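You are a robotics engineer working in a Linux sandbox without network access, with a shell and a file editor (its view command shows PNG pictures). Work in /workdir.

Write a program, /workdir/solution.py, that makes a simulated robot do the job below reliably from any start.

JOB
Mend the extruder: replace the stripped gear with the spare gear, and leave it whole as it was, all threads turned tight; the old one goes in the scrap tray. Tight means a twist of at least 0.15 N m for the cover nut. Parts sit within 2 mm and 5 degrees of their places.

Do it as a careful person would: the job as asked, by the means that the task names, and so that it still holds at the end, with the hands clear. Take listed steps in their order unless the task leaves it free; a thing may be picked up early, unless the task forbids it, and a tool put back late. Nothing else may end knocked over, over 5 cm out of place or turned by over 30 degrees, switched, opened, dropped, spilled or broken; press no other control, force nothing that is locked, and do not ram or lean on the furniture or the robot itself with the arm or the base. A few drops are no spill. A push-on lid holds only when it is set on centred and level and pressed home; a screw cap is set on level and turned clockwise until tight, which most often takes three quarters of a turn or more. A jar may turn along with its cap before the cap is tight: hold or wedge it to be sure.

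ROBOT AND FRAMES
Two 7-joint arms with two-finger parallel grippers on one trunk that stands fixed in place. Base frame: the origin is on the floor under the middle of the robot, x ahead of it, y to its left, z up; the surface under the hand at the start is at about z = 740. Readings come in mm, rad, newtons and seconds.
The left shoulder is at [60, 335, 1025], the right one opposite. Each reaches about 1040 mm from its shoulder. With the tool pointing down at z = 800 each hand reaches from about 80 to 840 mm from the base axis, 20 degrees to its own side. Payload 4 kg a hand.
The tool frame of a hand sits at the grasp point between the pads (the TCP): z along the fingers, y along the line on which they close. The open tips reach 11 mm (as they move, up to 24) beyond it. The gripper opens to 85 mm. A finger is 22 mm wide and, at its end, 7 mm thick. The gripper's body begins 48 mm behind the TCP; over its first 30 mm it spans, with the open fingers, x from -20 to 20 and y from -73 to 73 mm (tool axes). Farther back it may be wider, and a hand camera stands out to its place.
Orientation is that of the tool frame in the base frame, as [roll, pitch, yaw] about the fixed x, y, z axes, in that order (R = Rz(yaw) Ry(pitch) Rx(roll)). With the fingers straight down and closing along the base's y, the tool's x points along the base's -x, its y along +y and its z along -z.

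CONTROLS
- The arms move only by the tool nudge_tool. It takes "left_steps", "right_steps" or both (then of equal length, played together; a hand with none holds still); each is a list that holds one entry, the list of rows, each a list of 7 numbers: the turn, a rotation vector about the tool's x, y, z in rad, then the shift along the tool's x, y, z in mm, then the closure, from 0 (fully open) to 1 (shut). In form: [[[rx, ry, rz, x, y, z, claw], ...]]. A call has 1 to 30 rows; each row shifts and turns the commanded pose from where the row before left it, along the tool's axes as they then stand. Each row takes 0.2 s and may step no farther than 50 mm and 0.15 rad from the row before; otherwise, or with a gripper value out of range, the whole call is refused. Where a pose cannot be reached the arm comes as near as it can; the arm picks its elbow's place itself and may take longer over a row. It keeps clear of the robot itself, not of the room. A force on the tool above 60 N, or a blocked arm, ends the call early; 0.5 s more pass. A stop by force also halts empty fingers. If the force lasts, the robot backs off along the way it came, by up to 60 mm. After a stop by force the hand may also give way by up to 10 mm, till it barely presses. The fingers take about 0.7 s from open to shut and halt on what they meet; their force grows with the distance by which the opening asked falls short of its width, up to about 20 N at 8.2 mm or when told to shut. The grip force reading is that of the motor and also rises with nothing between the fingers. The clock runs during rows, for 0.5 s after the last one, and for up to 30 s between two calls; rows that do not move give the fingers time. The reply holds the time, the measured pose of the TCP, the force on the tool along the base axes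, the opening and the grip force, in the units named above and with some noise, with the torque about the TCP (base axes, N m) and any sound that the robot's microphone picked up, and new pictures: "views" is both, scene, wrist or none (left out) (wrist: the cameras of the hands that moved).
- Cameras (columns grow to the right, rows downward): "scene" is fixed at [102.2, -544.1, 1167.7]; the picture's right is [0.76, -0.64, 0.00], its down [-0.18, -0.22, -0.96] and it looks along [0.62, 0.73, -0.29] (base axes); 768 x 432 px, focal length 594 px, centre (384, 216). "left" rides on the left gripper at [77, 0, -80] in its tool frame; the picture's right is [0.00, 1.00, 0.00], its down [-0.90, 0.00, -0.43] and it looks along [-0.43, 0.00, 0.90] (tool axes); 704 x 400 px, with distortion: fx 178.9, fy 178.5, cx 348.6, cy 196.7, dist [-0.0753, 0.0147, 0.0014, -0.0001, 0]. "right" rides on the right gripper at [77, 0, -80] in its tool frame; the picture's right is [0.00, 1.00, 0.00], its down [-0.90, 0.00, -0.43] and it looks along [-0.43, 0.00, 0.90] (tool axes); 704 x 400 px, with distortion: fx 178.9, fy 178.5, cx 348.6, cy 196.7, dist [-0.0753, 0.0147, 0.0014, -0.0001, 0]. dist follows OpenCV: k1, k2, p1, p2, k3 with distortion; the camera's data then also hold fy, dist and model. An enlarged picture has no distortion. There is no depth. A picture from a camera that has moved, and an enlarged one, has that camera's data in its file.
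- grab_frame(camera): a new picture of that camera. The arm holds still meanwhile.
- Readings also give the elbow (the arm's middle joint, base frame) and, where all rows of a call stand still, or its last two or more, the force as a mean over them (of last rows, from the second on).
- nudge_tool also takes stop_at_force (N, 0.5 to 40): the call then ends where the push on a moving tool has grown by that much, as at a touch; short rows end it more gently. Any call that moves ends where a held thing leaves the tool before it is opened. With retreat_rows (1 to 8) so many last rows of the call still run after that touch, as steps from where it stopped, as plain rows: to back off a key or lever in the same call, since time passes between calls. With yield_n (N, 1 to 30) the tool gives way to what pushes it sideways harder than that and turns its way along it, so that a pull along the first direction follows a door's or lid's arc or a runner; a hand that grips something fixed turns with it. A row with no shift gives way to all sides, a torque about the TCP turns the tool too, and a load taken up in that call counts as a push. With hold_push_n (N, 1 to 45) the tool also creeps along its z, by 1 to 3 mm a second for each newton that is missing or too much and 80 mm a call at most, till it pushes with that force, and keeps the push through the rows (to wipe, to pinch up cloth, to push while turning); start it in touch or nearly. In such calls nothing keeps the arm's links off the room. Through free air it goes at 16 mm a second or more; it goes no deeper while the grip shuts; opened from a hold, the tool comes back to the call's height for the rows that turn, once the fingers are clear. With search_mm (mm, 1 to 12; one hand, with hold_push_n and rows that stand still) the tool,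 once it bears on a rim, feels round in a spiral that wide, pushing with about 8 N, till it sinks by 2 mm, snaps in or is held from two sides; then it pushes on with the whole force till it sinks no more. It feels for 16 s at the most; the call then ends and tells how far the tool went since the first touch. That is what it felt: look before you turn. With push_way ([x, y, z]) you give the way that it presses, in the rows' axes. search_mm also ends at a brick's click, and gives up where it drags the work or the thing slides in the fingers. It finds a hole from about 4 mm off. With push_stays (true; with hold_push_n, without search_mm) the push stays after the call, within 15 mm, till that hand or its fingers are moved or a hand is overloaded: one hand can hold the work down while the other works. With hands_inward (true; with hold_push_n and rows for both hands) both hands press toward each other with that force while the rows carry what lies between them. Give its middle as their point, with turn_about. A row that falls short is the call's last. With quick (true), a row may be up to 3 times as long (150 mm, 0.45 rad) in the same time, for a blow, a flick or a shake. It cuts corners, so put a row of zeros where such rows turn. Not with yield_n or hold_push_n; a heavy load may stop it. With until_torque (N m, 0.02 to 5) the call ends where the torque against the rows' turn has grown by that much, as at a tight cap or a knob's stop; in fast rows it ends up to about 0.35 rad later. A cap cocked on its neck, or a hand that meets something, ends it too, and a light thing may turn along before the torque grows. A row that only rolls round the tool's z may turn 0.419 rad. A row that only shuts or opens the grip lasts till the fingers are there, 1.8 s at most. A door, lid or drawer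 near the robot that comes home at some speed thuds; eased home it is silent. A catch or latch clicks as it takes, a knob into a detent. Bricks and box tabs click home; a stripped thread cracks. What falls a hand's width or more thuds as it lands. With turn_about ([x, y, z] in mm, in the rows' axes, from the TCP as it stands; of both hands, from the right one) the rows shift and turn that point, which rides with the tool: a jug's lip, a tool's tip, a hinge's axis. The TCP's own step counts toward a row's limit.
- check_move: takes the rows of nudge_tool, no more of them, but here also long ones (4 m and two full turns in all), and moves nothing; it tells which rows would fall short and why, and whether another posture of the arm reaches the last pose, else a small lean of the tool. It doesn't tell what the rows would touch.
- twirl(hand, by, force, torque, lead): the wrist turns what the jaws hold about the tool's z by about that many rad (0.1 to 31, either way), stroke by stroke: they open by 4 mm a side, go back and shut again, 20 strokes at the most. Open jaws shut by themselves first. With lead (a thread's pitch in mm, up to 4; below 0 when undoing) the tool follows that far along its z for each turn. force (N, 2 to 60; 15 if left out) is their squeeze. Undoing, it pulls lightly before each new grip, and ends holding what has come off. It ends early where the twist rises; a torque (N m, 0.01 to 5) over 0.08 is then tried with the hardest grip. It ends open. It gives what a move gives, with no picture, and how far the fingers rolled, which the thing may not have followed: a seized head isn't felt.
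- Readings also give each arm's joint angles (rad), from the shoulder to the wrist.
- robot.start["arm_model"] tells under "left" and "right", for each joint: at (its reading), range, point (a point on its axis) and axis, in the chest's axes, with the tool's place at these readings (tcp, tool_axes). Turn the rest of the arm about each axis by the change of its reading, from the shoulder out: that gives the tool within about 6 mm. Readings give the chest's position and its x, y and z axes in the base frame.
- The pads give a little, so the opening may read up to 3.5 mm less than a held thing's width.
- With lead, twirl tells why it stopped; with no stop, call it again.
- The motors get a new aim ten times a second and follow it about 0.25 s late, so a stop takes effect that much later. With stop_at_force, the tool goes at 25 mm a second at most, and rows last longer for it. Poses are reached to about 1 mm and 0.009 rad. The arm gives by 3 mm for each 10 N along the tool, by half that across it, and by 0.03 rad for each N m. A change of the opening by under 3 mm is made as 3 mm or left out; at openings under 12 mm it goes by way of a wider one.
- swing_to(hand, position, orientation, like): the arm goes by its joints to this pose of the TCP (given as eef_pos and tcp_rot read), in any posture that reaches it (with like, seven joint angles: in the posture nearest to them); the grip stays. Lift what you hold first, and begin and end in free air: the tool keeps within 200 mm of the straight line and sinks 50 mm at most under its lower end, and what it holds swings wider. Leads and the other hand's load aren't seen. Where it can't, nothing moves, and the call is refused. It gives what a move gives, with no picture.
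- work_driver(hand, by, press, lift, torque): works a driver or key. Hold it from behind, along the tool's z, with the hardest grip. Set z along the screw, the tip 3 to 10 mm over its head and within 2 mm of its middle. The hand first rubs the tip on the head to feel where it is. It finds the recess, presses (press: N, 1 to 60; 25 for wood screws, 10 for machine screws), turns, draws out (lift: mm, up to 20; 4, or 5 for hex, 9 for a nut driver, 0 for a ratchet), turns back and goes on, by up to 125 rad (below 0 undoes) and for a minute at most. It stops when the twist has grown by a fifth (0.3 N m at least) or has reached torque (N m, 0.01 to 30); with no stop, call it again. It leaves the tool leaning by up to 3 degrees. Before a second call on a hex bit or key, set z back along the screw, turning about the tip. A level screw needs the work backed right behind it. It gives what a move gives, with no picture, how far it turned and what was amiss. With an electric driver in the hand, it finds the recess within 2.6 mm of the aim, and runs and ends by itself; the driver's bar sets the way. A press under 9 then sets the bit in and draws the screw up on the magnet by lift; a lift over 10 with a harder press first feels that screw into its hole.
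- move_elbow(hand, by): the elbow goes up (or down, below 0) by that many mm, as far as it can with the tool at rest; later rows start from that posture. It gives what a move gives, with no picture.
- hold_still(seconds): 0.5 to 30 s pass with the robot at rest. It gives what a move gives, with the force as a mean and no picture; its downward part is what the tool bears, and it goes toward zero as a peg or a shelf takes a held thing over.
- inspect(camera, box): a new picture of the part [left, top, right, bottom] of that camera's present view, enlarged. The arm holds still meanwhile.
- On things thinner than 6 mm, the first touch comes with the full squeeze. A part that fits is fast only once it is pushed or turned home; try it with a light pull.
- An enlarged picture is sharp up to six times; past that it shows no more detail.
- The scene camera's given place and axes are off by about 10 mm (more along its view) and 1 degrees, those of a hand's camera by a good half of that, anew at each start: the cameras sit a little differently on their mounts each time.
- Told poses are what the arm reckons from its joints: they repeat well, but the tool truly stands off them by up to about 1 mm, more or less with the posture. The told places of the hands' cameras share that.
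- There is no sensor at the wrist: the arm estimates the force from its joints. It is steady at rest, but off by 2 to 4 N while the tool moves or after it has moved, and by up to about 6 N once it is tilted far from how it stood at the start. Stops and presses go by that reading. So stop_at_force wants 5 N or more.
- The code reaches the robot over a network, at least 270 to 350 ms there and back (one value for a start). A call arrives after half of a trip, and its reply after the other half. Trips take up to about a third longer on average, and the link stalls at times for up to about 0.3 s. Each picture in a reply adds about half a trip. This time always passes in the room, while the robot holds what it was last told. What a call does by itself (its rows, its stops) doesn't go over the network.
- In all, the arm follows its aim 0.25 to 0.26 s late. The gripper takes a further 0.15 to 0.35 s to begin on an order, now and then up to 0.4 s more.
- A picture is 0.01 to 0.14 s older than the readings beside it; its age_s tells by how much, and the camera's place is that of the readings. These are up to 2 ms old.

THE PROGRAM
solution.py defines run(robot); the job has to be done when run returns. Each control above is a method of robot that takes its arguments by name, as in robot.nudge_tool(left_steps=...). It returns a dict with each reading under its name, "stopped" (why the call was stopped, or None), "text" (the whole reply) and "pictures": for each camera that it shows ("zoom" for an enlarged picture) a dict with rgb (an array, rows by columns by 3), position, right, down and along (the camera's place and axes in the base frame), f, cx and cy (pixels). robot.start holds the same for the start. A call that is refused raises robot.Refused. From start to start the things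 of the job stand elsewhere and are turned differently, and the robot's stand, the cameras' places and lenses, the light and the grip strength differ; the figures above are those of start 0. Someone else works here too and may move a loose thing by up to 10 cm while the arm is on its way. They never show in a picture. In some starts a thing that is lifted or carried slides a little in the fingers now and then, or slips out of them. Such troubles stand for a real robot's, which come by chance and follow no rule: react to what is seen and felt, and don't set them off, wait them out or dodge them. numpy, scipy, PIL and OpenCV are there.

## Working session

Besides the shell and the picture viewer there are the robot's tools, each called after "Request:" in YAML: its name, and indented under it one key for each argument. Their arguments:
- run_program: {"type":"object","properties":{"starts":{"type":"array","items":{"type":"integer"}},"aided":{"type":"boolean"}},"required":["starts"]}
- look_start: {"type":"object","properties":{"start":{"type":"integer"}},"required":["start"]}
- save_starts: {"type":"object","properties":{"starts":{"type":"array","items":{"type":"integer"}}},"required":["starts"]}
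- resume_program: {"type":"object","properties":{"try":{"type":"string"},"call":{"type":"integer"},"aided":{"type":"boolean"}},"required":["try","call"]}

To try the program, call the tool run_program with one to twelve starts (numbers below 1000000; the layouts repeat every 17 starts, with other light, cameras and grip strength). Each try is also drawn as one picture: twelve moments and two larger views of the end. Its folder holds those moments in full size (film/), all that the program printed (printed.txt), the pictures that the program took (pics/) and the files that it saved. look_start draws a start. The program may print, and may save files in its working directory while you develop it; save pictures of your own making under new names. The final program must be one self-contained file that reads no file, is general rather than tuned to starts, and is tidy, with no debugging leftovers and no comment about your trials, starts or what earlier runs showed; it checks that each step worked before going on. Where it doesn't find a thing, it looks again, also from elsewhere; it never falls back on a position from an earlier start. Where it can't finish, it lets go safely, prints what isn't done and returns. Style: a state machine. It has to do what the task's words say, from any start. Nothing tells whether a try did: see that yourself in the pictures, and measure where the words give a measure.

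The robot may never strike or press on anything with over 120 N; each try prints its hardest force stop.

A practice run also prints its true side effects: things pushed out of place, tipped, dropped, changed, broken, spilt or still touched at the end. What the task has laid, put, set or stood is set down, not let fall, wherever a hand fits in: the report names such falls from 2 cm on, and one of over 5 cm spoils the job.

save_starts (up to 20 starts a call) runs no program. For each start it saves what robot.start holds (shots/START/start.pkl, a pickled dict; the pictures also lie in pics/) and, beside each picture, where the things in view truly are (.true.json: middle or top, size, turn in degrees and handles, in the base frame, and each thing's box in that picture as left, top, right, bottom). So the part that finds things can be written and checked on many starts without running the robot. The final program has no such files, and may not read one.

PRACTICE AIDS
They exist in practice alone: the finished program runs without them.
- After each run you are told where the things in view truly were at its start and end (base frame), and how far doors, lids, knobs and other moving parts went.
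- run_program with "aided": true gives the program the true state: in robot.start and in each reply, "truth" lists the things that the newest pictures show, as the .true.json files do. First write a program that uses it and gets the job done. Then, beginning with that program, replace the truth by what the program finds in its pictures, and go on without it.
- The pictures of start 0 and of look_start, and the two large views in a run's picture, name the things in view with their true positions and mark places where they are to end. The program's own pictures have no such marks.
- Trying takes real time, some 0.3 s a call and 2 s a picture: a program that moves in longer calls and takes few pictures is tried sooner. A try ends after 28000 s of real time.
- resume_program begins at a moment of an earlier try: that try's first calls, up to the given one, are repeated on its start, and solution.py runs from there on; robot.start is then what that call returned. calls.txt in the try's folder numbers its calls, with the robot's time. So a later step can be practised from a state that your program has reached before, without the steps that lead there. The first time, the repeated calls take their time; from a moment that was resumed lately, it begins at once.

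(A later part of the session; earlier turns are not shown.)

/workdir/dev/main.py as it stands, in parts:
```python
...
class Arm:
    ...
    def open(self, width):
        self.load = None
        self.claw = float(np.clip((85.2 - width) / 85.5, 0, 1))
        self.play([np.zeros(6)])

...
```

```bash
cd /workdir && sed -n 860,1240p dev/main.py
```

```text
        self.parts = [self.cover, *self.nuts, self.old, self.spare, self.tray]
        self.random = np.random.default_rng(1)
        self.setbacks = 0     # in a row; they bring chance into the choice of poses

    # -- getting about

    def aloft(self, tool, part=None, held=None):
        """A pose of the tool, raised until the fingers and their load clear everything."""
        lowest = tool[2, 3] - 24
        if part:
            lowest = min(lowest, part.bottom(tool @ held))
        return raised(tool, max(0, self.table_z + HEADROOM - lowest))

    def rise(self, arm):
        over = self.aloft(arm.pose, arm.load, arm.load and arm.load.held)
        if over[2, 3] > arm.pose[2, 3] + 3:
            arm.move(over)

    def stand_by(self, arm):
        self.rise(arm)
        rest = pointing_down(arm.rest, 0.5 * arm.side)
        arm.wind_to(arm.winding(rest), slack=1.5)
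        arm.move(rest, step=45)
        arm.unwind(rest)

    def use(self, arm):
        """Gives the work space to one arm."""
        if self.active not in (None, arm):
            self.stand_by(self.active)
        self.active = arm

    def travel(self, arm, target):
        """Up, across and down to a pose."""
        self.use(arm)
        if arm.cramped:
            self.stand_by(arm)
        self.rise(arm)
        arm.wind_to(arm.winding(target), slack=1.5)
        over = self.aloft(target, arm.load, arm.load and arm.load.held)
        arm.move(over)
        if over[2, 3] > target[2, 3] + 1:
            arm.move(target)

    def viewpoint(self, arm, point, height, winding=0.3):
        """A pose of the tool at about a height over a point that is within reach and shows it."""
        toward = (arm.shoulder - point) * [1, 1, 0]
        toward /= norm(toward)
        for back in range(0, 200, 5):
            place = frame(point + Z * height + toward * back, np.cross(Z, toward) * min(0.45, back / 125))
            tool = place @ pointing_down((0, 0, 0), arm.side * winding)
            if arm.stretch(tool) < REACH - 12:
                break
        return tool

    def nearest_arm(self, point):
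        """The arm that is at work if it reaches the point with ease, else the nearer one."""
        tool = self.aloft(pointing_down(point))
        if self.active and self.active.stretch(tool) < REACH - 12 and not self.active.intrudes(point):
            return self.active
        return min(self.arms, key=lambda arm: arm.stretch(tool))

    # -- choosing poses

    def room(self, points, part):
        """The least distance from some points to the extruder and to all parts but one."""
        things = [(other.pose, other.boxes) for other in self.parts if other is not part and not other.lost]
        room = np.inf
        for pose, boxes in [(self.site, EXTRUDER_BOXES), *things]:
            local = apply(inv(pose), points)[:, None]
            outside = np.maximum(np.maximum(boxes[:, 0] - local, local - boxes[:, 1]), 0)
            room = min(room, norm(outside, axis=2).min(initial=np.inf))
        return room

    def hides(self, eye, point):
        """Tells whether the extruder hides a thing that lies beside it."""
        return point[2] < self.table_z + 55 and screened(eye, [point + 8 * Z], self.site, EXTRUDER_BOXES)[0]

    def crowding(self, tool, part, pose):
        """The cost of what stands near the opened hand when it is round a part; infinite for a collision."""
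        points = apply(tool, hand_cloud(part.opening))
        heights = points[:, 2] - self.table_z
        room = self.room(points[heights < HEADROOM], part)
        if room < 0.3 or (heights < self.plan.at(self.plan.backdrop, points) + 0.3).any():
            return np.inf
        low = points[(heights < 38) & (norm(points[:, :2] - pose[:2, 3], axis=1) > part.radius + 35)]
        hidden = self.hides(apply(raised(tool, 36), CAMERA), pose[:3, 3])
        return 0.25 * max(0, 9 - room) + 6 * (not self.plan.at(self.plan.bare, low).all()) + 4 * hidden

    def easiest(self, arm, part, options):
        """Of options, each a cost, a pose of the tool and one of the part, the cheapest within reach."""
        reachable = []
        for cost, tool, pose in options:
            stretch = max(arm.stretch(tool), arm.stretch(self.aloft(tool, part, inv(tool) @ pose)) - 8)
            out, aside = arm.slant(tool)
            least = max(0.1, 1.5 * aside - 0.3)
            if (stretch < REACH and out < 0.45 and least < arm.winding(tool) < 5.1 - least
                    and not arm.intrudes(apply(tool, [0 * Z, -WRIST * Z])).any()):
                cost += abs(arm.winding(tool) - 0.6) / 2 + max(0, stretch - 690) / 40
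                reachable.append((cost + 0.7 * max(0, self.setbacks - 1) * self.random.random(), tool, pose))
        best = (np.inf, None)
        for cost, tool, pose in sorted(reachable, key=lambda option: option[0]):
            if cost < best[0]:
                best = min(best, (cost + self.crowding(tool, part, pose), tool), key=lambda option: option[0])
        return best

    def best_tool(self, arm, part, pose, held):
        """The cost and the pose of the best way for an arm to have a part at a pose."""
        tools = [pose @ spin(angle) @ inv(held) for angle in np.arange(0, 2 * pi - 0.01, part.period)]
        return self.easiest(arm, part, [(4 * lean_of(tool), tool, tool @ held) for tool in tools])

    def fallen_grips(self, part):
        """Grips across a fallen nut or gear; the nearer to upright they can turn it, the less they cost."""
        axis, middle = part.pose[:3, 2], apply(part.pose, Z * part.waist)
        middle[2] = max(middle[2] + 5.5, max(self.table_z, part.bottom(part.pose)) + 13.5)
        for turn, tilt in product(np.arange(24) * pi / 12, np.linspace(*TILTS, 8)):
            tool = pointing_down(middle, np.arctan2(axis[1], axis[0]) + turn, tilt)
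            tool = tool @ frame(-Z * (fingertip(part.width) - 11))
            skew, level = abs(tool[:3, 1] @ axis), level_tilt(inv(tool) @ part.pose)
            righting = 8 * abs(level - np.clip(level, *TILTS)) + level ** 2 + 6 * skew if skew < 0.35 else 40
            yield righting + tilt ** 2, tool, part.pose

    def end_grips(self, cover):
        """Grips at either end of the upturned cover, by which it can be swung over the other end."""
        for way in cover.ways:
            held = cover.grip(way, TILTS[0], -44 * np.cos(way))
            yield 0, cover.pose @ frame(turn=X * pi) @ inv(held), cover.pose

    def choose_grip(self, part, goal=None, tilts=None):
        """The arm and the pose with which a part is best taken, and if possible put at a goal."""
        if part.bottom(part.pose) < self.table_z + 2:
            self.plan.admit(part)
        options = []
        for arm in self.arms:
            if part.fallen:
                grips = self.end_grips(part) if part is self.cover else self.fallen_grips(part)
                options.append((*self.easiest(arm, part, grips), arm))
                continue
            for way, tilt, shift in product(part.ways, tilts or part.tilts, part.shifts):
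                held = part.grip(way, tilt, shift)
                cost, tool = self.best_tool(arm, part, part.pose, held)
                if tool is not None and goal is not None:
                    cost += min(50, self.best_tool(arm, part, goal, held)[0])
                options.append((cost + abs(shift) / 5, tool, arm))
        _, tool, arm = min(options, key=lambda option: option[0] + 0.2 * (option[2] is not self.active))
        return arm, tool

    def parking_places(self, arm, part):
        """Poses on bare table for a part; the best are near, well away from all else, and not beyond other parts."""
        start, points = part.pose[:3, 3], self.plan.points(self.table_z + part.stand)
        beside = Z * (self.table_z + HEADROOM + 40 + WRIST) - arm.shoulder
        cost = norm(points - start, axis=2) + 6 * (norm(points * [1, 1, 0] + beside, axis=2) - REACH + 50).clip(0)
        room = self.plan.depth(self.plan.bare)
        for other in self.parts:
            if other is not part and not other.lost and not other.seated:
                room = np.minimum(room, self.plan.distances(other.pose) - other.radius)
                cost += 3 * (part.radius + other.radius - off_way(other.pose[:3, 3], start, points)).clip(0)
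        if self.cover.seated and part is not self.cover:
            for place in islice(self.parking_places(arm, self.cover), 1):
                room = np.minimum(room, off_way(points, self.site[:3, 3], place[:3, 3]) - self.cover.radius)
        cost += 6 * (part.radius + 55 + 40 * part.fallen - room).clip(0)
        cost[(room < part.radius + 15) | arm.intrudes(points, margin=15)] = np.inf
        while np.isfinite(cost.min()):
            best = points[np.unravel_index(cost.argmin(), cost.shape)]
            yield frame(best, self.site[:3, :3])
            cost[norm(points - best, axis=2) < 30] = np.inf

    def righting_poses(self, arm, place):
        """Poses in which the fallen part in the hand may be let go; the more upright, the less they cost."""
        part, level = arm.load, level_tilt(arm.load.held)
        for yaw, tilt in product(np.arange(24) * pi / 12, np.clip(level, *part.swing) * np.array([1, 0.7, 0])):
            tool = pointing_down((0, 0, 0), yaw, tilt)
            lowest = min(part.bottom(tool @ part.held), apply(tool, hand_cloud(part.width))[:, 2].min() - 1)
            tool = frame([*(place - tool @ part.held)[:2, 3], self.table_z - lowest]) @ tool
            yield 8 * abs(level - tilt) + 6 * abs(arm.slant(tool)[0]), tool, tool @ part.held

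    # -- seeing

    def look(self, arm, point=None, radius=0, extruder=True):
        """A view that knows what the hand's load and the extruder hide; a wide one if no point is given."""
        view = arm.look(point, radius)
        if extruder and arm.site is not None and (point is None or point[2] < self.table_z + 55):
            view.screens.append((arm.site, EXTRUDER_BOXES))
        if arm.load:
            view.screens.append((view.tool @ arm.load.held, arm.load.boxes))
        return view

    def measure(self, arm, part, guess, slack, depth=1.0):
        """The pose of a part near a guess as the arm sees it from where it is, or None."""
        view = self.look(arm, guess[:3, 3], max(48, part.radius + slack + 8))
        if lean_of(guess) > 0.001:
            fit = fit_freely(view, part, guess, min(slack, 7), 3, 0.08)
            sight, sunk = view.camera[:3, 3] - guess[:3, 3], part.bottom(guess) - part.bottom(fit.pose)
            return frame(sight / sight[2] * sunk) @ fit.pose if fit.quality > 0.45 else None
        leeway = spans(2.5, 2.5, depth, yaw=part.play) if part.seated else spans(slack, slack, depth, yaw=part.fit_yaw)
        fits = [fit_part([view], part, guess @ spin(way), leeway) for way in part.ways[:1 if part.seated else None]]
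        fit = max(fits, key=lambda fit: fit.quality)
        return fit.pose if fit.quality > (0.45 if part.seated else 0.55) else None

    def look_at_home(self, arm, part):
        """Tells whether a part is at or just over its home, and notes whether it sits there."""
        home = arm.site @ part.home
        view = self.look(arm, home[:3, 3], part.radius + 25)
        fit = max((fit_freely(view, part, raised(home, height), 3, 5, 0.06) for height in (2, 10, 18)),
                  key=lambda fit: fit.quality)
        if fit.quality < 0.5:
            return False
        part.pose, part.lost = fit.pose, False
        part.seated = (gap(fit.pose, home) < 2.5 and lean_of(fit.pose) < 0.1
                       and fit.pose[2, 3] < home[2, 3] + part.thread + 4)
        if part.seated:
            part.pose = raised(home, np.clip(fit.pose[2, 3] - home[2, 3], 0, part.thread))
        return True

    def lookouts(self, part):
        """Arms and poses from which to search for a part, beginning near where it last was."""
        if part.pose is not None:
            point = np.array([*part.pose[:2, 3], self.table_z])
            arm = self.nearest_arm(point)
            yield arm, self.viewpoint(arm, point + X * 30, 200)
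            yield arm, self.viewpoint(arm, point, 230, 2.4)
        for shift, height, winding in (((-150, 110), 280, 0.3), ((70, 70), 220, 0.3), ((70, 60), 200, 4.7),
                                       ((-200, 250), 280, 0.3), ((0, 260), 260, 0.3)):
            for arm in sorted(self.arms, key=lambda arm: arm is not self.active):
                point = self.site[:3, 3] + [shift[0], shift[1] * arm.side, 0]
                yield arm, self.viewpoint(arm, point, height, winding)

    def search(self, part):
        """Looks for a loose part, from more and more places."""
        for arm, tool in self.lookouts(part):
            self.travel(arm, tool)
            view = self.look(arm)
            self.plan.chart(view, self.table_z)
            spot = {self.tray: self.spot, self.cover: self.spot_cover}.get(part, self.spot_anyhow)
            if spot(arm, view, part):
                return
        raise Setback(f'the {part.name} is nowhere to be seen')

    def spot(self, arm, view, part):
        """Takes a closer look wherever a wide view seems to show a part; tells whether it stands there."""
        for guess in self.plan.spots(view, part, self.table_z, part.stand):
            pose = self.measure(arm, part, guess, 12)
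            if pose is not None:
                part.pose, part.lost = pose, False
                return True
        return False

    def spot_anyhow(self, arm, view, part):
        """The same for a nut or gear that may lie in any attitude, and on top of something."""
        view.screens = view.screens[:1]
        eye = view.camera[:3, 3]
        twins = [other.pose[:3, 3] for other in self.parts if type(other) is type(part) and not other.lost]
        for guess in self.plan.spots(view, part, self.table_z, part.stand):
            sight = (eye - guess[:3, 3]) / norm(eye - guess[:3, 3])
            if all(norm(np.cross(twin - eye, sight)) > part.radius + 3 for twin in twins):
                if gap(arm.pose, view.tool) + abs(arm.pose[2, 3] - view.tool[2, 3]) > 5 or arm is not self.active:
                    self.travel(arm, view.tool)
                point = guess[:3, 3] + 45 * sight
                fits = fit_anyhow(self.look(arm, point, part.radius + 25, extruder=False), part, point, 65)
                fit = max(fits, key=lambda fit: fit.quality)
                point = apply(fit.pose, Z * part.waist)
                point += sight / sight[2] * max(0, self.table_z + 8 - point[2])
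                if fit.quality > 0.4 and self.examine(part, point):
                    return True
        return False

    def spot_cover(self, arm, view, cover):
        """The same for the cover, which may also be propped up, stand on edge or lie on its face."""
        flat = [[guess @ spin(way) @ frame(turn=X * roll) for way in cover.ways for roll in (0, -0.5, 0.5)]
                for guess in self.plan.spots(view, cover, self.table_z, 10)]
        on_edge = [[guess @ frame(-16 * Z, X * roll) for roll in (-pi / 2, pi / 2)]
                   for guess in self.plan.spots(view, CoverEdge('cover'), self.table_z, 32)]
        for guesses in flat[:1] + on_edge[:2] + flat[1:]:
            close = self.look(arm, guesses[0][:3, 3], cover.radius + 22)
            fit = max((fit_freely(close, cover, guess, 6, 14, 0.22, 0.05) for guess in guesses),
                      key=lambda fit: fit.quality)
            pose = raised(fit.pose, max(0, self.table_z - cover.bottom(fit.pose)))
            if fit.quality > 0.68 and gap(pose, fit.guess) < 25 and cover.bottom(fit.pose) > self.table_z - 4:
                views = chain([close], self.close_views(cover, pose[:3, 3]))
                face_up = lean_of(pose) > 0.5 or any(cover.shows_bearing(view, pose) for view in views)
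                cover.pose, cover.lost = pose if face_up else pose @ frame(turn=X * pi), False
                return True
        return False

    def close_views(self, part, point):
        """Views of a point from as many sides as the hand can get to."""
        arm = self.nearest_arm(point)
        for winding in (0.3, 1.9, 3.4, 4.8):
            low = self.viewpoint(arm, point, 80, winding)
            for tool in (low, self.aloft(low)):
                if not self.hides(apply(tool, CAMERA), point) and self.crowding(tool, part, frame(point)) == 0:
                    self.travel(arm, tool)
                    yield self.look(arm, point, part.radius + 22)
                    break

    def examine(self, part, point):
        """Finds how a nut or gear lies: what fits one close view has to fit another, and clear the table."""
        views = list(islice(self.close_views(part, point), 2))
        options = []
        for first, second in permutations(views, 2):
            for fit in fit_anyhow(first, part, point, 30):
                check = fit_freely(second, part, fit.pose, 5, 4, 0.07)
                sunk = max(0, self.table_z - 1.5 - part.bottom(check.pose))
                pose = check.pose if second is views[-1] else fit.pose
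                options.append(((fit.quality + check.quality) / 2 - 0.03 * sunk, pose))
        quality, pose = max(options, key=lambda option: option[0], default=(0, None))
        if quality > 0.56:
            part.pose, part.lost = raised(pose, max(0, self.table_z - part.bottom(pose))), False
        return quality > 0.56

    def doubt(self, part):
        """Has a part looked for again, and with it the loose ones that were near it."""
        for other in self.parts:
            if other is part or not (other.lost or other.seated or other.done) and gap(other.pose, part.pose) < 120:
                other.lost = True

    def check_grip(self, arm):
        """Measures how the part sits between the pads and tells whether it could; a far slide is a setback."""
        part = arm.load
        view = arm.look((arm.pose @ part.held)[:3, 3], max(36, 0.8 * part.radius + 12))

        def fit_held(pivot, drift, sway):
            held = frame(part.held[:3, 3], Y * pivot) @ frame(turn=part.held[:3, :3])
            leeway = np.vstack([turned(spans(drift, 0.7, 0, 0.01, sway), inv(held)),
                                turned(spans(z=8), inv(view.tool @ held)), spans(yaw=part.play)])
            return fit_part([view], part, view.tool @ held, leeway)

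        steady = fit_held(0, part.drift, part.sway)
        slid = max((fit_held(pivot, 8, 0.25) for pivot in np.linspace(-2, 2, 11)), key=lambda fit: fit.quality)
        if slid.quality > max(0.5, steady.quality + 0.12):
            part.pose, part.held = slid.pose, inv(view.tool) @ slid.pose
            raise Setback(f'the {part.name} has slid in the fingers')
        if steady.quality > 0.4:
            part.held = inv(view.tool) @ steady.pose
        return steady.quality > 0.4

    # -- handling

    def reach_for(self, part, goal=None, tilts=None):
        """Brings an open hand round a part, seeing on the way that it is still there."""
        arm, tool = self.choose_grip(part, goal, tilts)
        if tool is None:
            if part is self.cover and not part.seated:
                self.draw_clear(part)
            self.doubt(part)
            raise Setback(f'no hand could get round the {part.name}')
        self.use(arm)
        self.rise(arm)
        arm.open(part.opening)
        self.travel(arm, self.aloft(raised(tool, 36)))
        for slack in (12, 4):
            pose = self.measure(arm, part, part.pose, slack)
            if pose is None:
                part.lost = True
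                raise Setback(f'the {part.name} is not where it was')
            turn = wrapped(yaw_of(pose) - yaw_of(part.pose)) if part.symmetry else 0.0
            tool = frame(pose[:3, 3], Z * turn) @ frame(-part.pose[:3, 3]) @ tool
            part.pose = pose
            if abs(turn) > 0.5:
                raise Setback(f'the {part.name} lies the other way round')
            if slack > 4:
                arm.move(raised(tool, 36))
        self.lower(arm, tool, 22)
        if arm.pose[2, 3] > tool[2, 3] + 2.5:
            self.doubt(part)
            raise Setback(f'the hand met something on its way to the {part.name}')
        return arm

    def draw_clear(self, cover):
        """Rests the fingertips on the cover and draws it into the open, which also tips it off its edge."""
        points = apply(cover.pose, cover.body)
        across = np.arctan2(cover.pose[0, 0], -cover.pose[1, 0])

        def ease(shift):
            room = sum(min(25, self.room(points + share * shift, cover)) for share in (0.2, 0.6, 1))
            return room + 30 * self.plan.at(self.plan.bare, points + shift).mean() - abs(shift @ cover.pose[:3, 0]) / 3

        shift = max((apply(spin(across + k * pi / 6), 60 * X) for k in range(12)), key=ease)
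        top = np.array([*cover.pose[:2, 3], points[:, 2].max() + fingertip(cover.opening)])
        tools = [(20 * share, pointing_down(top + share * shift, across + way), cover.pose)
                 for share in (0, 0.1, 0.2) for way in cover.ways]
        _, tool, arm = min(((*self.easiest(arm, cover, tools), arm) for arm in self.arms), key=lambda option: option[0])
```

```bash
cd /workdir && sed -n 1240,1620p dev/main.py
```

```text
        _, tool, arm = min(((*self.easiest(arm, cover, tools), arm) for arm in self.arms), key=lambda option: option[0])
        if tool is not None:
            self.use(arm)
            self.rise(arm)
            arm.open(cover.opening)
            self.travel(arm, raised(tool, 8))
            if arm.feel(raised(tool, self.table_z + 4 - points[:, 2].max())):
                arm.play(arm.rows_to(frame(shift) @ arm.pose, 5), hold_push_n=DRAG)

    def lower(self, arm, tool, free, beyond=0.0):
        """Lowers the hand to a pose, lining up until the height at which it may first touch."""
        arm.move(raised(tool, free + 4), step=8)
        arm.move(raised(tool, free + 1.5), step=8, slack=4)
        if free > 10:
            arm.feel(raised(tool, 3))
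        for _ in range(2):
            if not arm.feel(raised(tool, -beyond)) or arm.pose[2, 3] < tool[2, 3] + 1:
                break

    def grasp(self, arm, part):
        """Shuts the fingers, which centre the part and square its axis with the pads."""
        held = inv(arm.pose) @ part.pose
        arm.shut()
        if arm.reading('width') < SLIM or abs(arm.reading('width') - part.width) > 3 and not part.fallen:
            arm.open(part.opening)
            part.lost = True
            raise Setback(f'the fingers did not close on the {part.name}')
        square = Rotation.align_vectors([held[:3, 2] * [1, 0, 1]], [held[:3, 2]])[0].as_matrix()
        arm.load, part.held = part, frame(held[:3, 3] * [1, 0, 1], square @ held[:3, :3])

    def lift(self, arm, part):
        """Draws the held part gently off what it stands on or in."""
        if part.seated:
            self.plan.chart(self.look(arm), self.table_z)
        part.seated = False
        if arm.feel(raised(arm.pose, 26 if gap(part.pose, self.site) < 60 else 6), force=14):
            arm.open(part.opening)
            part.lost = True
            raise Setback(f'the {part.name} does not come free')
        self.rise(arm)

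    def take(self, part, goal=None):
        arm = self.reach_for(part, goal)
        self.grasp(arm, part)
        self.lift(arm, part)
        return arm

    def carry(self, arm, tool, height):
        """Brings the held part to a height over where a pose of the tool would put it, and gives that goal."""
        part = arm.load
        goal = tool @ part.held
        self.travel(arm, self.aloft(raised(tool, height), part, part.held))
        if not part.fallen and not self.check_grip(arm) and gap(goal, self.site) < 60:
            raise Setback(f'it is unclear how the {part.name} sits in the fingers')
        arm.move(raised(goal @ inv(part.held), height), slack=10)
        return goal

    def hover(self, arm, goal, height):
        """Holds the part over a goal; gives that goal, turned as far as the part allows to suit the arm."""
        part = arm.load
        tool = self.best_tool(arm, part, goal, part.held)[1]
        if tool is None:
            raise Setback(f'the {part.name} cannot be put in place with this grip')
        return self.carry(arm, tool, height)

    def release(self, arm, pose):
        part = arm.load
        arm.open(part.opening)
        part.pose = pose
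        arm.move(raised(arm.pose, 30), step=10)

    def set_down(self, arm, goal):
        """Feels its way down with the held part, which hangs just over a goal, lets go and sees it stand."""
        part, tool = arm.load, goal @ inv(arm.load.held)
        arm.feel(raised(tool, -4))
        if arm.pose[2, 3] > tool[2, 3] + 9:
            self.plan.bare &= self.plan.distances(goal) > part.radius
            raise Setback(f'something is in the way of the {part.name}')
        part.lost, fallen = True, part.fallen
        self.release(arm, goal)
        if not fallen:
            if self.measure(arm, part, upright(goal, goal[2, 3]), 6, depth=3) is None:
                raise Setback(f'the {part.name} does not stand where it was set down')
            part.lost = False

    def park(self, arm):
        """Sets the held part down on the table; a fallen one is turned toward upright, and left to settle."""
        part = arm.load
        for place in islice(self.parking_places(arm, part), 20):
            tool = (self.easiest(arm, part, self.righting_poses(arm, place)) if part.fallen
                    else self.best_tool(arm, part, place, part.held))[1]
            if tool is not None:
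                self.set_down(arm, self.carry(arm, tool, 14))
                return
        raise Setback(f'there is no room for the {part.name}')

    def insert(self, arm, depth):
        """Puts the held part onto its studs or into its seat, which it enters by a depth."""
        part = arm.load
        home = raised(arm.site @ part.home, part.thread)
        for _ in range(3):
            goal = self.hover(arm, home, depth + 12)
            tool = goal @ inv(part.held)
            self.lower(arm, tool, depth + 1, beyond=2)
            if arm.pose[2, 3] > tool[2, 3] + 2.5:
                down = [float(value) for value in -arm.pose[2, :3]]
                arm.play([np.zeros(6)] * 5, hold_push_n=8, search_mm=3, push_way=down)
            if arm.pose[2, 3] < tool[2, 3] + 4:
                self.release(arm, home)
                part.lost = not (self.look_at_home(arm, part) and part.seated)
                if part.lost:
                    raise Setback(f'the {part.name} does not sit right')
                return
            arm.feel(raised(tool, depth + 12), force=14)
        raise Setback(f'the {part.name} does not go home')

    def let_go(self):
        """Sets down whatever a hand holds, and lifts the hands."""
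        for arm in self.arms:
            for _ in range(3):
                with suppress(Setback):
                    if arm.load:
                        self.park(arm)
            with suppress(Setback):
                if arm.load:
                    arm.load.lost = True
                    arm.feel(raised(arm.pose, self.table_z + 10 - arm.pose[2, 3]))
                    self.release(arm, arm.pose @ arm.load.held)
            with suppress(Setback):
                self.rise(arm)


class Job(Bench):
    """The state machine: each state is a method that returns the name of the next one."""

    def survey(self):
        """Calibrates both cameras, measures the extruder with each and maps the table."""
        self.active = None
        for arm in self.arms:
            self.stand_by(arm)
        for arm in self.arms:
            self.travel(arm, pointing_down((430, 130 * arm.side, self.table_z + 280), 0.2 * arm.side, 0.35))
            arm.calibrate()
            self.find_extruder(arm)
            self.map_table(arm)
        if gap(*(arm.site @ self.old.home for arm in self.arms)) > 6:
            raise Setback('the two cameras disagree about the extruder')
        self.plan.find_backdrop(self.site[0, 3] + 70)
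        for part in (*self.nuts, self.cover, self.old):
            part.pose, part.seated, part.lost = self.site @ part.home, True, False
        return 'unscrew'

    def find_extruder(self, arm):
        """Looks for two nuts that stand as far apart as the studs."""
        nut, pair = self.nuts[0], NutPair('extruder')
        arm.site = None
        for x, y, tilt in ((420, 100, -0.35), (470, 0, -0.35), (440, 250, -0.35), (380, 100, 0.1)):
            self.travel(arm, pointing_down((x, y * arm.side, self.table_z + 280), 0.2 * arm.side, tilt))
            spots = self.plan.spots(self.look(arm), nut, self.table_z, nut.home[2, 3])
            for first, second in combinations(spots, 2):
                if abs(gap(first, second) - np.ptp(STUDS)) < 9:
                    dx, dy = (second - first)[:2, 3]
                    pose = self.measure(arm, pair, (first + second) / 2 @ spin(np.arctan2(dy, dx)), 10, depth=10)
                    if pose is not None and self.measure_extruder(arm, pair, pose):
                        return
        raise Setback('the extruder is nowhere to be seen')

    def measure_extruder(self, arm, pair, pose):
        """Two close views give the studs' places and height, and the side on which the gear sits."""
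        views = []
        for winding in (1.5, 0.3):
            self.travel(arm, self.viewpoint(arm, pose[:3, 3], 65, winding))
            views.append(arm.look(pose[:3, 3], 30 + 25 * winding))
        fit = fit_part(views, pair, pose, spans(6, 6, 10, yaw=0.08))
        if fit.quality < 0.6:
            return False
        sites = [raised(fit.pose, -self.nuts[0].home[2, 3]) @ spin(way) for way in (0, pi)]
        self.site = arm.site = max(
            sites, key=lambda site: fit_part(views, self.cover, site @ self.cover.home, spans(1, 1, 1)).quality)
        self.table_z = self.site[2, 3]
        return True

    def map_table(self, arm):
        """Charts the table on an arm's side, and notes the spare gear and the tray if they show."""
        for shift, height in (((70, 70), 220), ((-130, 110), 280)):
            point = self.site[:3, 3] + [shift[0], shift[1] * arm.side, 0]
            self.travel(arm, self.viewpoint(arm, point, height))
            view = self.look(arm)
            self.plan.chart(view, self.table_z)
            for part in (self.spare, self.tray):
                if part.lost:
                    self.spot(arm, view, part)

    def recover(self):
        """Finds what has slipped or been moved and makes it fit to be taken again."""
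        for _ in range(TRIES):
            part = next((part for part in self.parts if part.lost), None)
            if part is None:
                return
            self.find_again(part)
            if not self.lies_well(part):
                part.lost = True
                self.park(self.take(part))
        raise Setback(f'the {part.name} does not stay upright')

    def find_again(self, part):
        part.seated = False
        if part.pose is not None and part.home is not None and gap(part.pose, self.site @ part.home) < 40:
            home = (self.site @ part.home)[:3, 3]
            arm = self.nearest_arm(home)
            self.travel(arm, self.aloft(self.viewpoint(arm, home, 55)))
            if self.look_at_home(arm, part):
                return
        self.search(part)

    def lies_well(self, part):
        """Tells whether a part that has been found may stay where it is."""
        if part is self.tray or part.seated or part is self.old and self.in_tray(part):
            return True
        free = self.room(apply(part.pose, part.body), part) > 3 and part.bottom(part.pose) < self.table_z + 4
        if free and part.pose[2, 2] > np.cos(part.plumb):
            part.pose = upright(part.pose, self.table_z + part.stand)
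            return True
        return isinstance(part, Gear) and not part.fallen

    def in_tray(self, part):
        place = apply(inv(self.tray.pose), part.pose[:3, 3])
        return abs(place[:2]).max() < 30 and place[2] < 14

    def unscrew(self):
        """Takes the next nut off and sets it down on the table."""
        nut = next((nut for nut in self.nuts if nut.seated), None)
        if nut is None:
            return 'lift_cover'
        self.twirl_off(self.reach_for(nut, tilts=(0.0,)), nut)
        return 'unscrew'

    def twirl_off(self, arm, nut):
        if not any('come off' in arm.twirl(-31, lead=-PITCH, force=25)[1] for _ in range(5)):
            nut.lost = True
            raise Setback('a nut does not come off')
        arm.claw = 1.0
        arm.load, nut.held = nut, nut.grip(0.0, 0.0)
        self.lift(arm, nut)
        self.park(arm)

    def lift_cover(self):
        if self.cover.seated:
            self.park(self.take(self.cover))
        return 'scrap_gear'

    def scrap_gear(self):
        """Takes the stripped gear out and stands it in the tray."""
        if self.in_tray(self.old):
            self.old.done = True
            return 'fit_gear'
        standing = frame(Z * (Tray.floor + self.old.stand))
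        arm = self.reach_for(self.old, self.tray.pose @ standing)
        if self.old.seated:
            self.spare.home = self.old.home @ spin(yaw_of(self.old.pose) - yaw_of(self.site))
        self.grasp(arm, self.old)
        self.lift(arm, self.old)
        for _ in range(3):
            goal = self.hover(arm, self.tray.pose @ standing, 42)
            pose = self.measure(arm, self.tray, self.tray.pose, 15)
            if pose is not None:
                self.tray.pose, goal = pose, frame((pose @ standing)[:3, 3], goal[:3, :3])
                arm.move(raised(goal @ inv(self.old.held), 14), step=20)
                self.set_down(arm, goal)
                return 'scrap_gear'
            self.search(self.tray)
        raise Setback('the tray could not be measured')

    def fit_gear(self):
        self.put_home(self.spare, 9)
        self.spare.done = True
        return 'fit_cover'

    def fit_cover(self):
        self.put_home(self.cover, 22)
        self.cover.done = True
        return 'screw_on'

    def put_home(self, part, depth):
        if not part.seated:
            self.insert(self.take(part, raised(self.site @ part.home, part.thread)), depth)

    def screw_on(self):
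        """Puts the next nut on its stud and turns it tight."""
        nut = next((nut for nut in self.nuts if not nut.done), None)
        if nut is None:
            return 'withdraw'
        self.put_home(nut, 8)
        arm, tool = self.choose_grip(nut, tilts=(0.0,))
        if tool is None:
            raise Setback('no hand could get round the nut on its stud')
        if arm is not self.active or gap(arm.pose, tool) > 10 or arm.reading('width') < 30:
            self.use(arm)
            self.rise(arm)
            arm.open(nut.opening)
            self.travel(arm, raised(tool, 30))
        self.run_down(arm, nut)
        self.tighten(arm, nut)
        nut.done = True
        self.rise(arm)
        return 'screw_on'

    def see_nut(self, arm, nut):
        """How far a nut on its stud stands over its seat, and where its ribs are."""
        home = arm.site @ nut.home
        view = arm.look(home[:3, 3] + Z * 3, 36)
        fit = fit_part([view], nut, raised(home, 3), spans(1.5, 1.5, 6))
        if fit.quality < 0.45:
            nut.lost = True
            raise Setback('the nut is not on its stud')
        height = fit.pose[2, 3] - home[2, 3]
        nut.pose = raised(home, np.clip(height, 0, THREAD))
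        return height, rib_phase(view, fit.pose)

    def surround(self, arm, nut):
        """Centres the open hand on a nut on its stud."""
        for _ in range(2):
            arm.move(pointing_down(nut.pose[:3, 3] + Z * (nut.grip_z + PAD_DEPTH), yaw_of(arm.pose)), step=8)

    def run_down(self, arm, nut):
        """Turns a nut through the length of its thread; one that jams on the way is taken off again."""
        height = self.see_nut(arm, nut)[0]
        to_go = 2 * pi * np.clip(height + 2, 0, THREAD) / PITCH
        for _ in range(6):
            if to_go > 0.5:
                self.surround(arm, nut)
                to_go -= arm.twirl(min(to_go, 31), lead=PITCH, force=20, torque=0.2)[0]
                height = self.see_nut(arm, nut)[0]
        if height > 2.8:
            self.surround(arm, nut)
            self.twirl_off(arm, nut)
            raise Setback('the nut does not run down its thread')

    def tighten(self, arm, nut):
        """Strokes with the hardest grip, until the pads have twice slipped and left the ribs where they were."""
        start, stroke = 2.4 + 0.9 * arm.side, 3.5 * RIB
        firm, ribs, slips = False, 0.0, 0
        for _ in range(20):
            arm.wind_to(start)
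            self.surround(arm, nut)
            before, (height, ribs) = ribs, self.see_nut(arm, nut)
            slips = slips + 1 if firm and abs(wrapped(ribs - before)) < 1.2 else 0
            if slips >= 2 and height < 2:
                return
            arm.shut()
            arm.roll(stroke, pace=0.25)
            firm = arm.reading('gripper_force') > FIRM and abs(arm.reading('width') - nut.width) < 2
            arm.open(32)
        raise Setback('the nut does not get tight')

    def withdraw(self):
        self.stand_by(self.active)
        return 'done'

    def run(self, state='survey'):
        while state != 'done' and self.setbacks < TRIES:
            try:
                if state != 'survey':
                    self.recover()
                state, self.setbacks = getattr(self, state)(), 0
            except (Setback, ValueError, cv2.error) as setback:
                print(f'{state}: {setback}')
                self.setbacks += 1
                self.let_go()
        jobs = {'scrap the stripped gear': [self.old], 'fit the spare gear': [self.spare],
                'refit the cover': [self.cover], 'tighten the nuts': self.nuts}
        left = [job for job, parts in jobs.items() if not all(part.done for part in parts)]
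        print('Not done: ' + ', '.join(left) if left else 'The extruder is mended.')


def run(robot):
    Job(robot).run()
```

```bash
cd /workdir && cat > dev/unused.py <<'EOF'
import ast, re, sys, collections
src = open(sys.argv[1]).read()
tree = ast.parse(src)
defs = []
for node in ast.walk(tree):
    if isinstance(node, (ast.FunctionDef, ast.ClassDef)):
        defs.append(node.name)
    elif isinstance(node, (ast.Import, ast.ImportFrom)):
        defs += [a.asname or a.name for a in node.names]
for holder in [tree] + [n for n in tree.body if isinstance(n, ast.ClassDef)]:
    for n in holder.body:
        if isinstance(n, ast.Assign):
            for t in n.targets:
                defs += [x.id for x in ast.walk(t) if isinstance(x, ast.Name)]
loads = collections.Counter()
for node in ast.walk(tree):
    if isinstance(node, ast.Name) and isinstance(node.ctx, ast.Load): loads[node.id] += 1
    if isinstance(node, ast.Attribute) and isinstance(node.ctx, ast.Load): loads[node.attr] += 1
    if isinstance(node, ast.Constant) and isinstance(node.value, str): loads[node.value] += 1
print('unused defs:', sorted({d for d in defs if not loads[d]}))
print('unused attrs:', sorted({n.attr for n in ast.walk(tree) if isinstance(n, ast.Attribute) and isinstance(n.ctx, ast.Store) and not loads[n.attr]}))
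for f in ast.walk(tree):
    if isinstance(f, ast.FunctionDef):
        st = {n.id for n in ast.walk(f) if isinstance(n, ast.Name) and isinstance(n.ctx, ast.Store)} | {a.arg for a in f.args.args}
        ld = {n.id for n in ast.walk(f) if isinstance(n, ast.Name) and isinstance(n.ctx, ast.Load)}
        if st - ld - {'_', 'self'}: print(f.name, st - ld - {'_', 'self'})
print('longest line', max(map(len, src.splitlines())))
EOF
python3 dev/unused.py dev/main.py; grep -n -i -E "print\(|open\(['\"]|pickle|truth|debug|trial|start [0-9]|TODO|imwrite|\.save\(" dev/main.py; cp dev/main.py solution.py && cmp dev/main.py solution.py && python3 -c "import ast;ast.parse(open('solution.py').read());print('ok')"; md5sum solution.py dev/main_v9.py
```

```text
unused defs: ['__init__']
unused attrs: []
likeness {'blue', 'red'}
longest line 120
1606:                print(f'{state}: {setback}')
1612:        print('Not done: ' + ', '.join(left) if left else 'The extruder is mended.')
ok
7e29b942260e7065bfdf51be60a7c9d0  solution.py
7e29b942260e7065bfdf51be60a7c9d0  dev/main_v9.py
```

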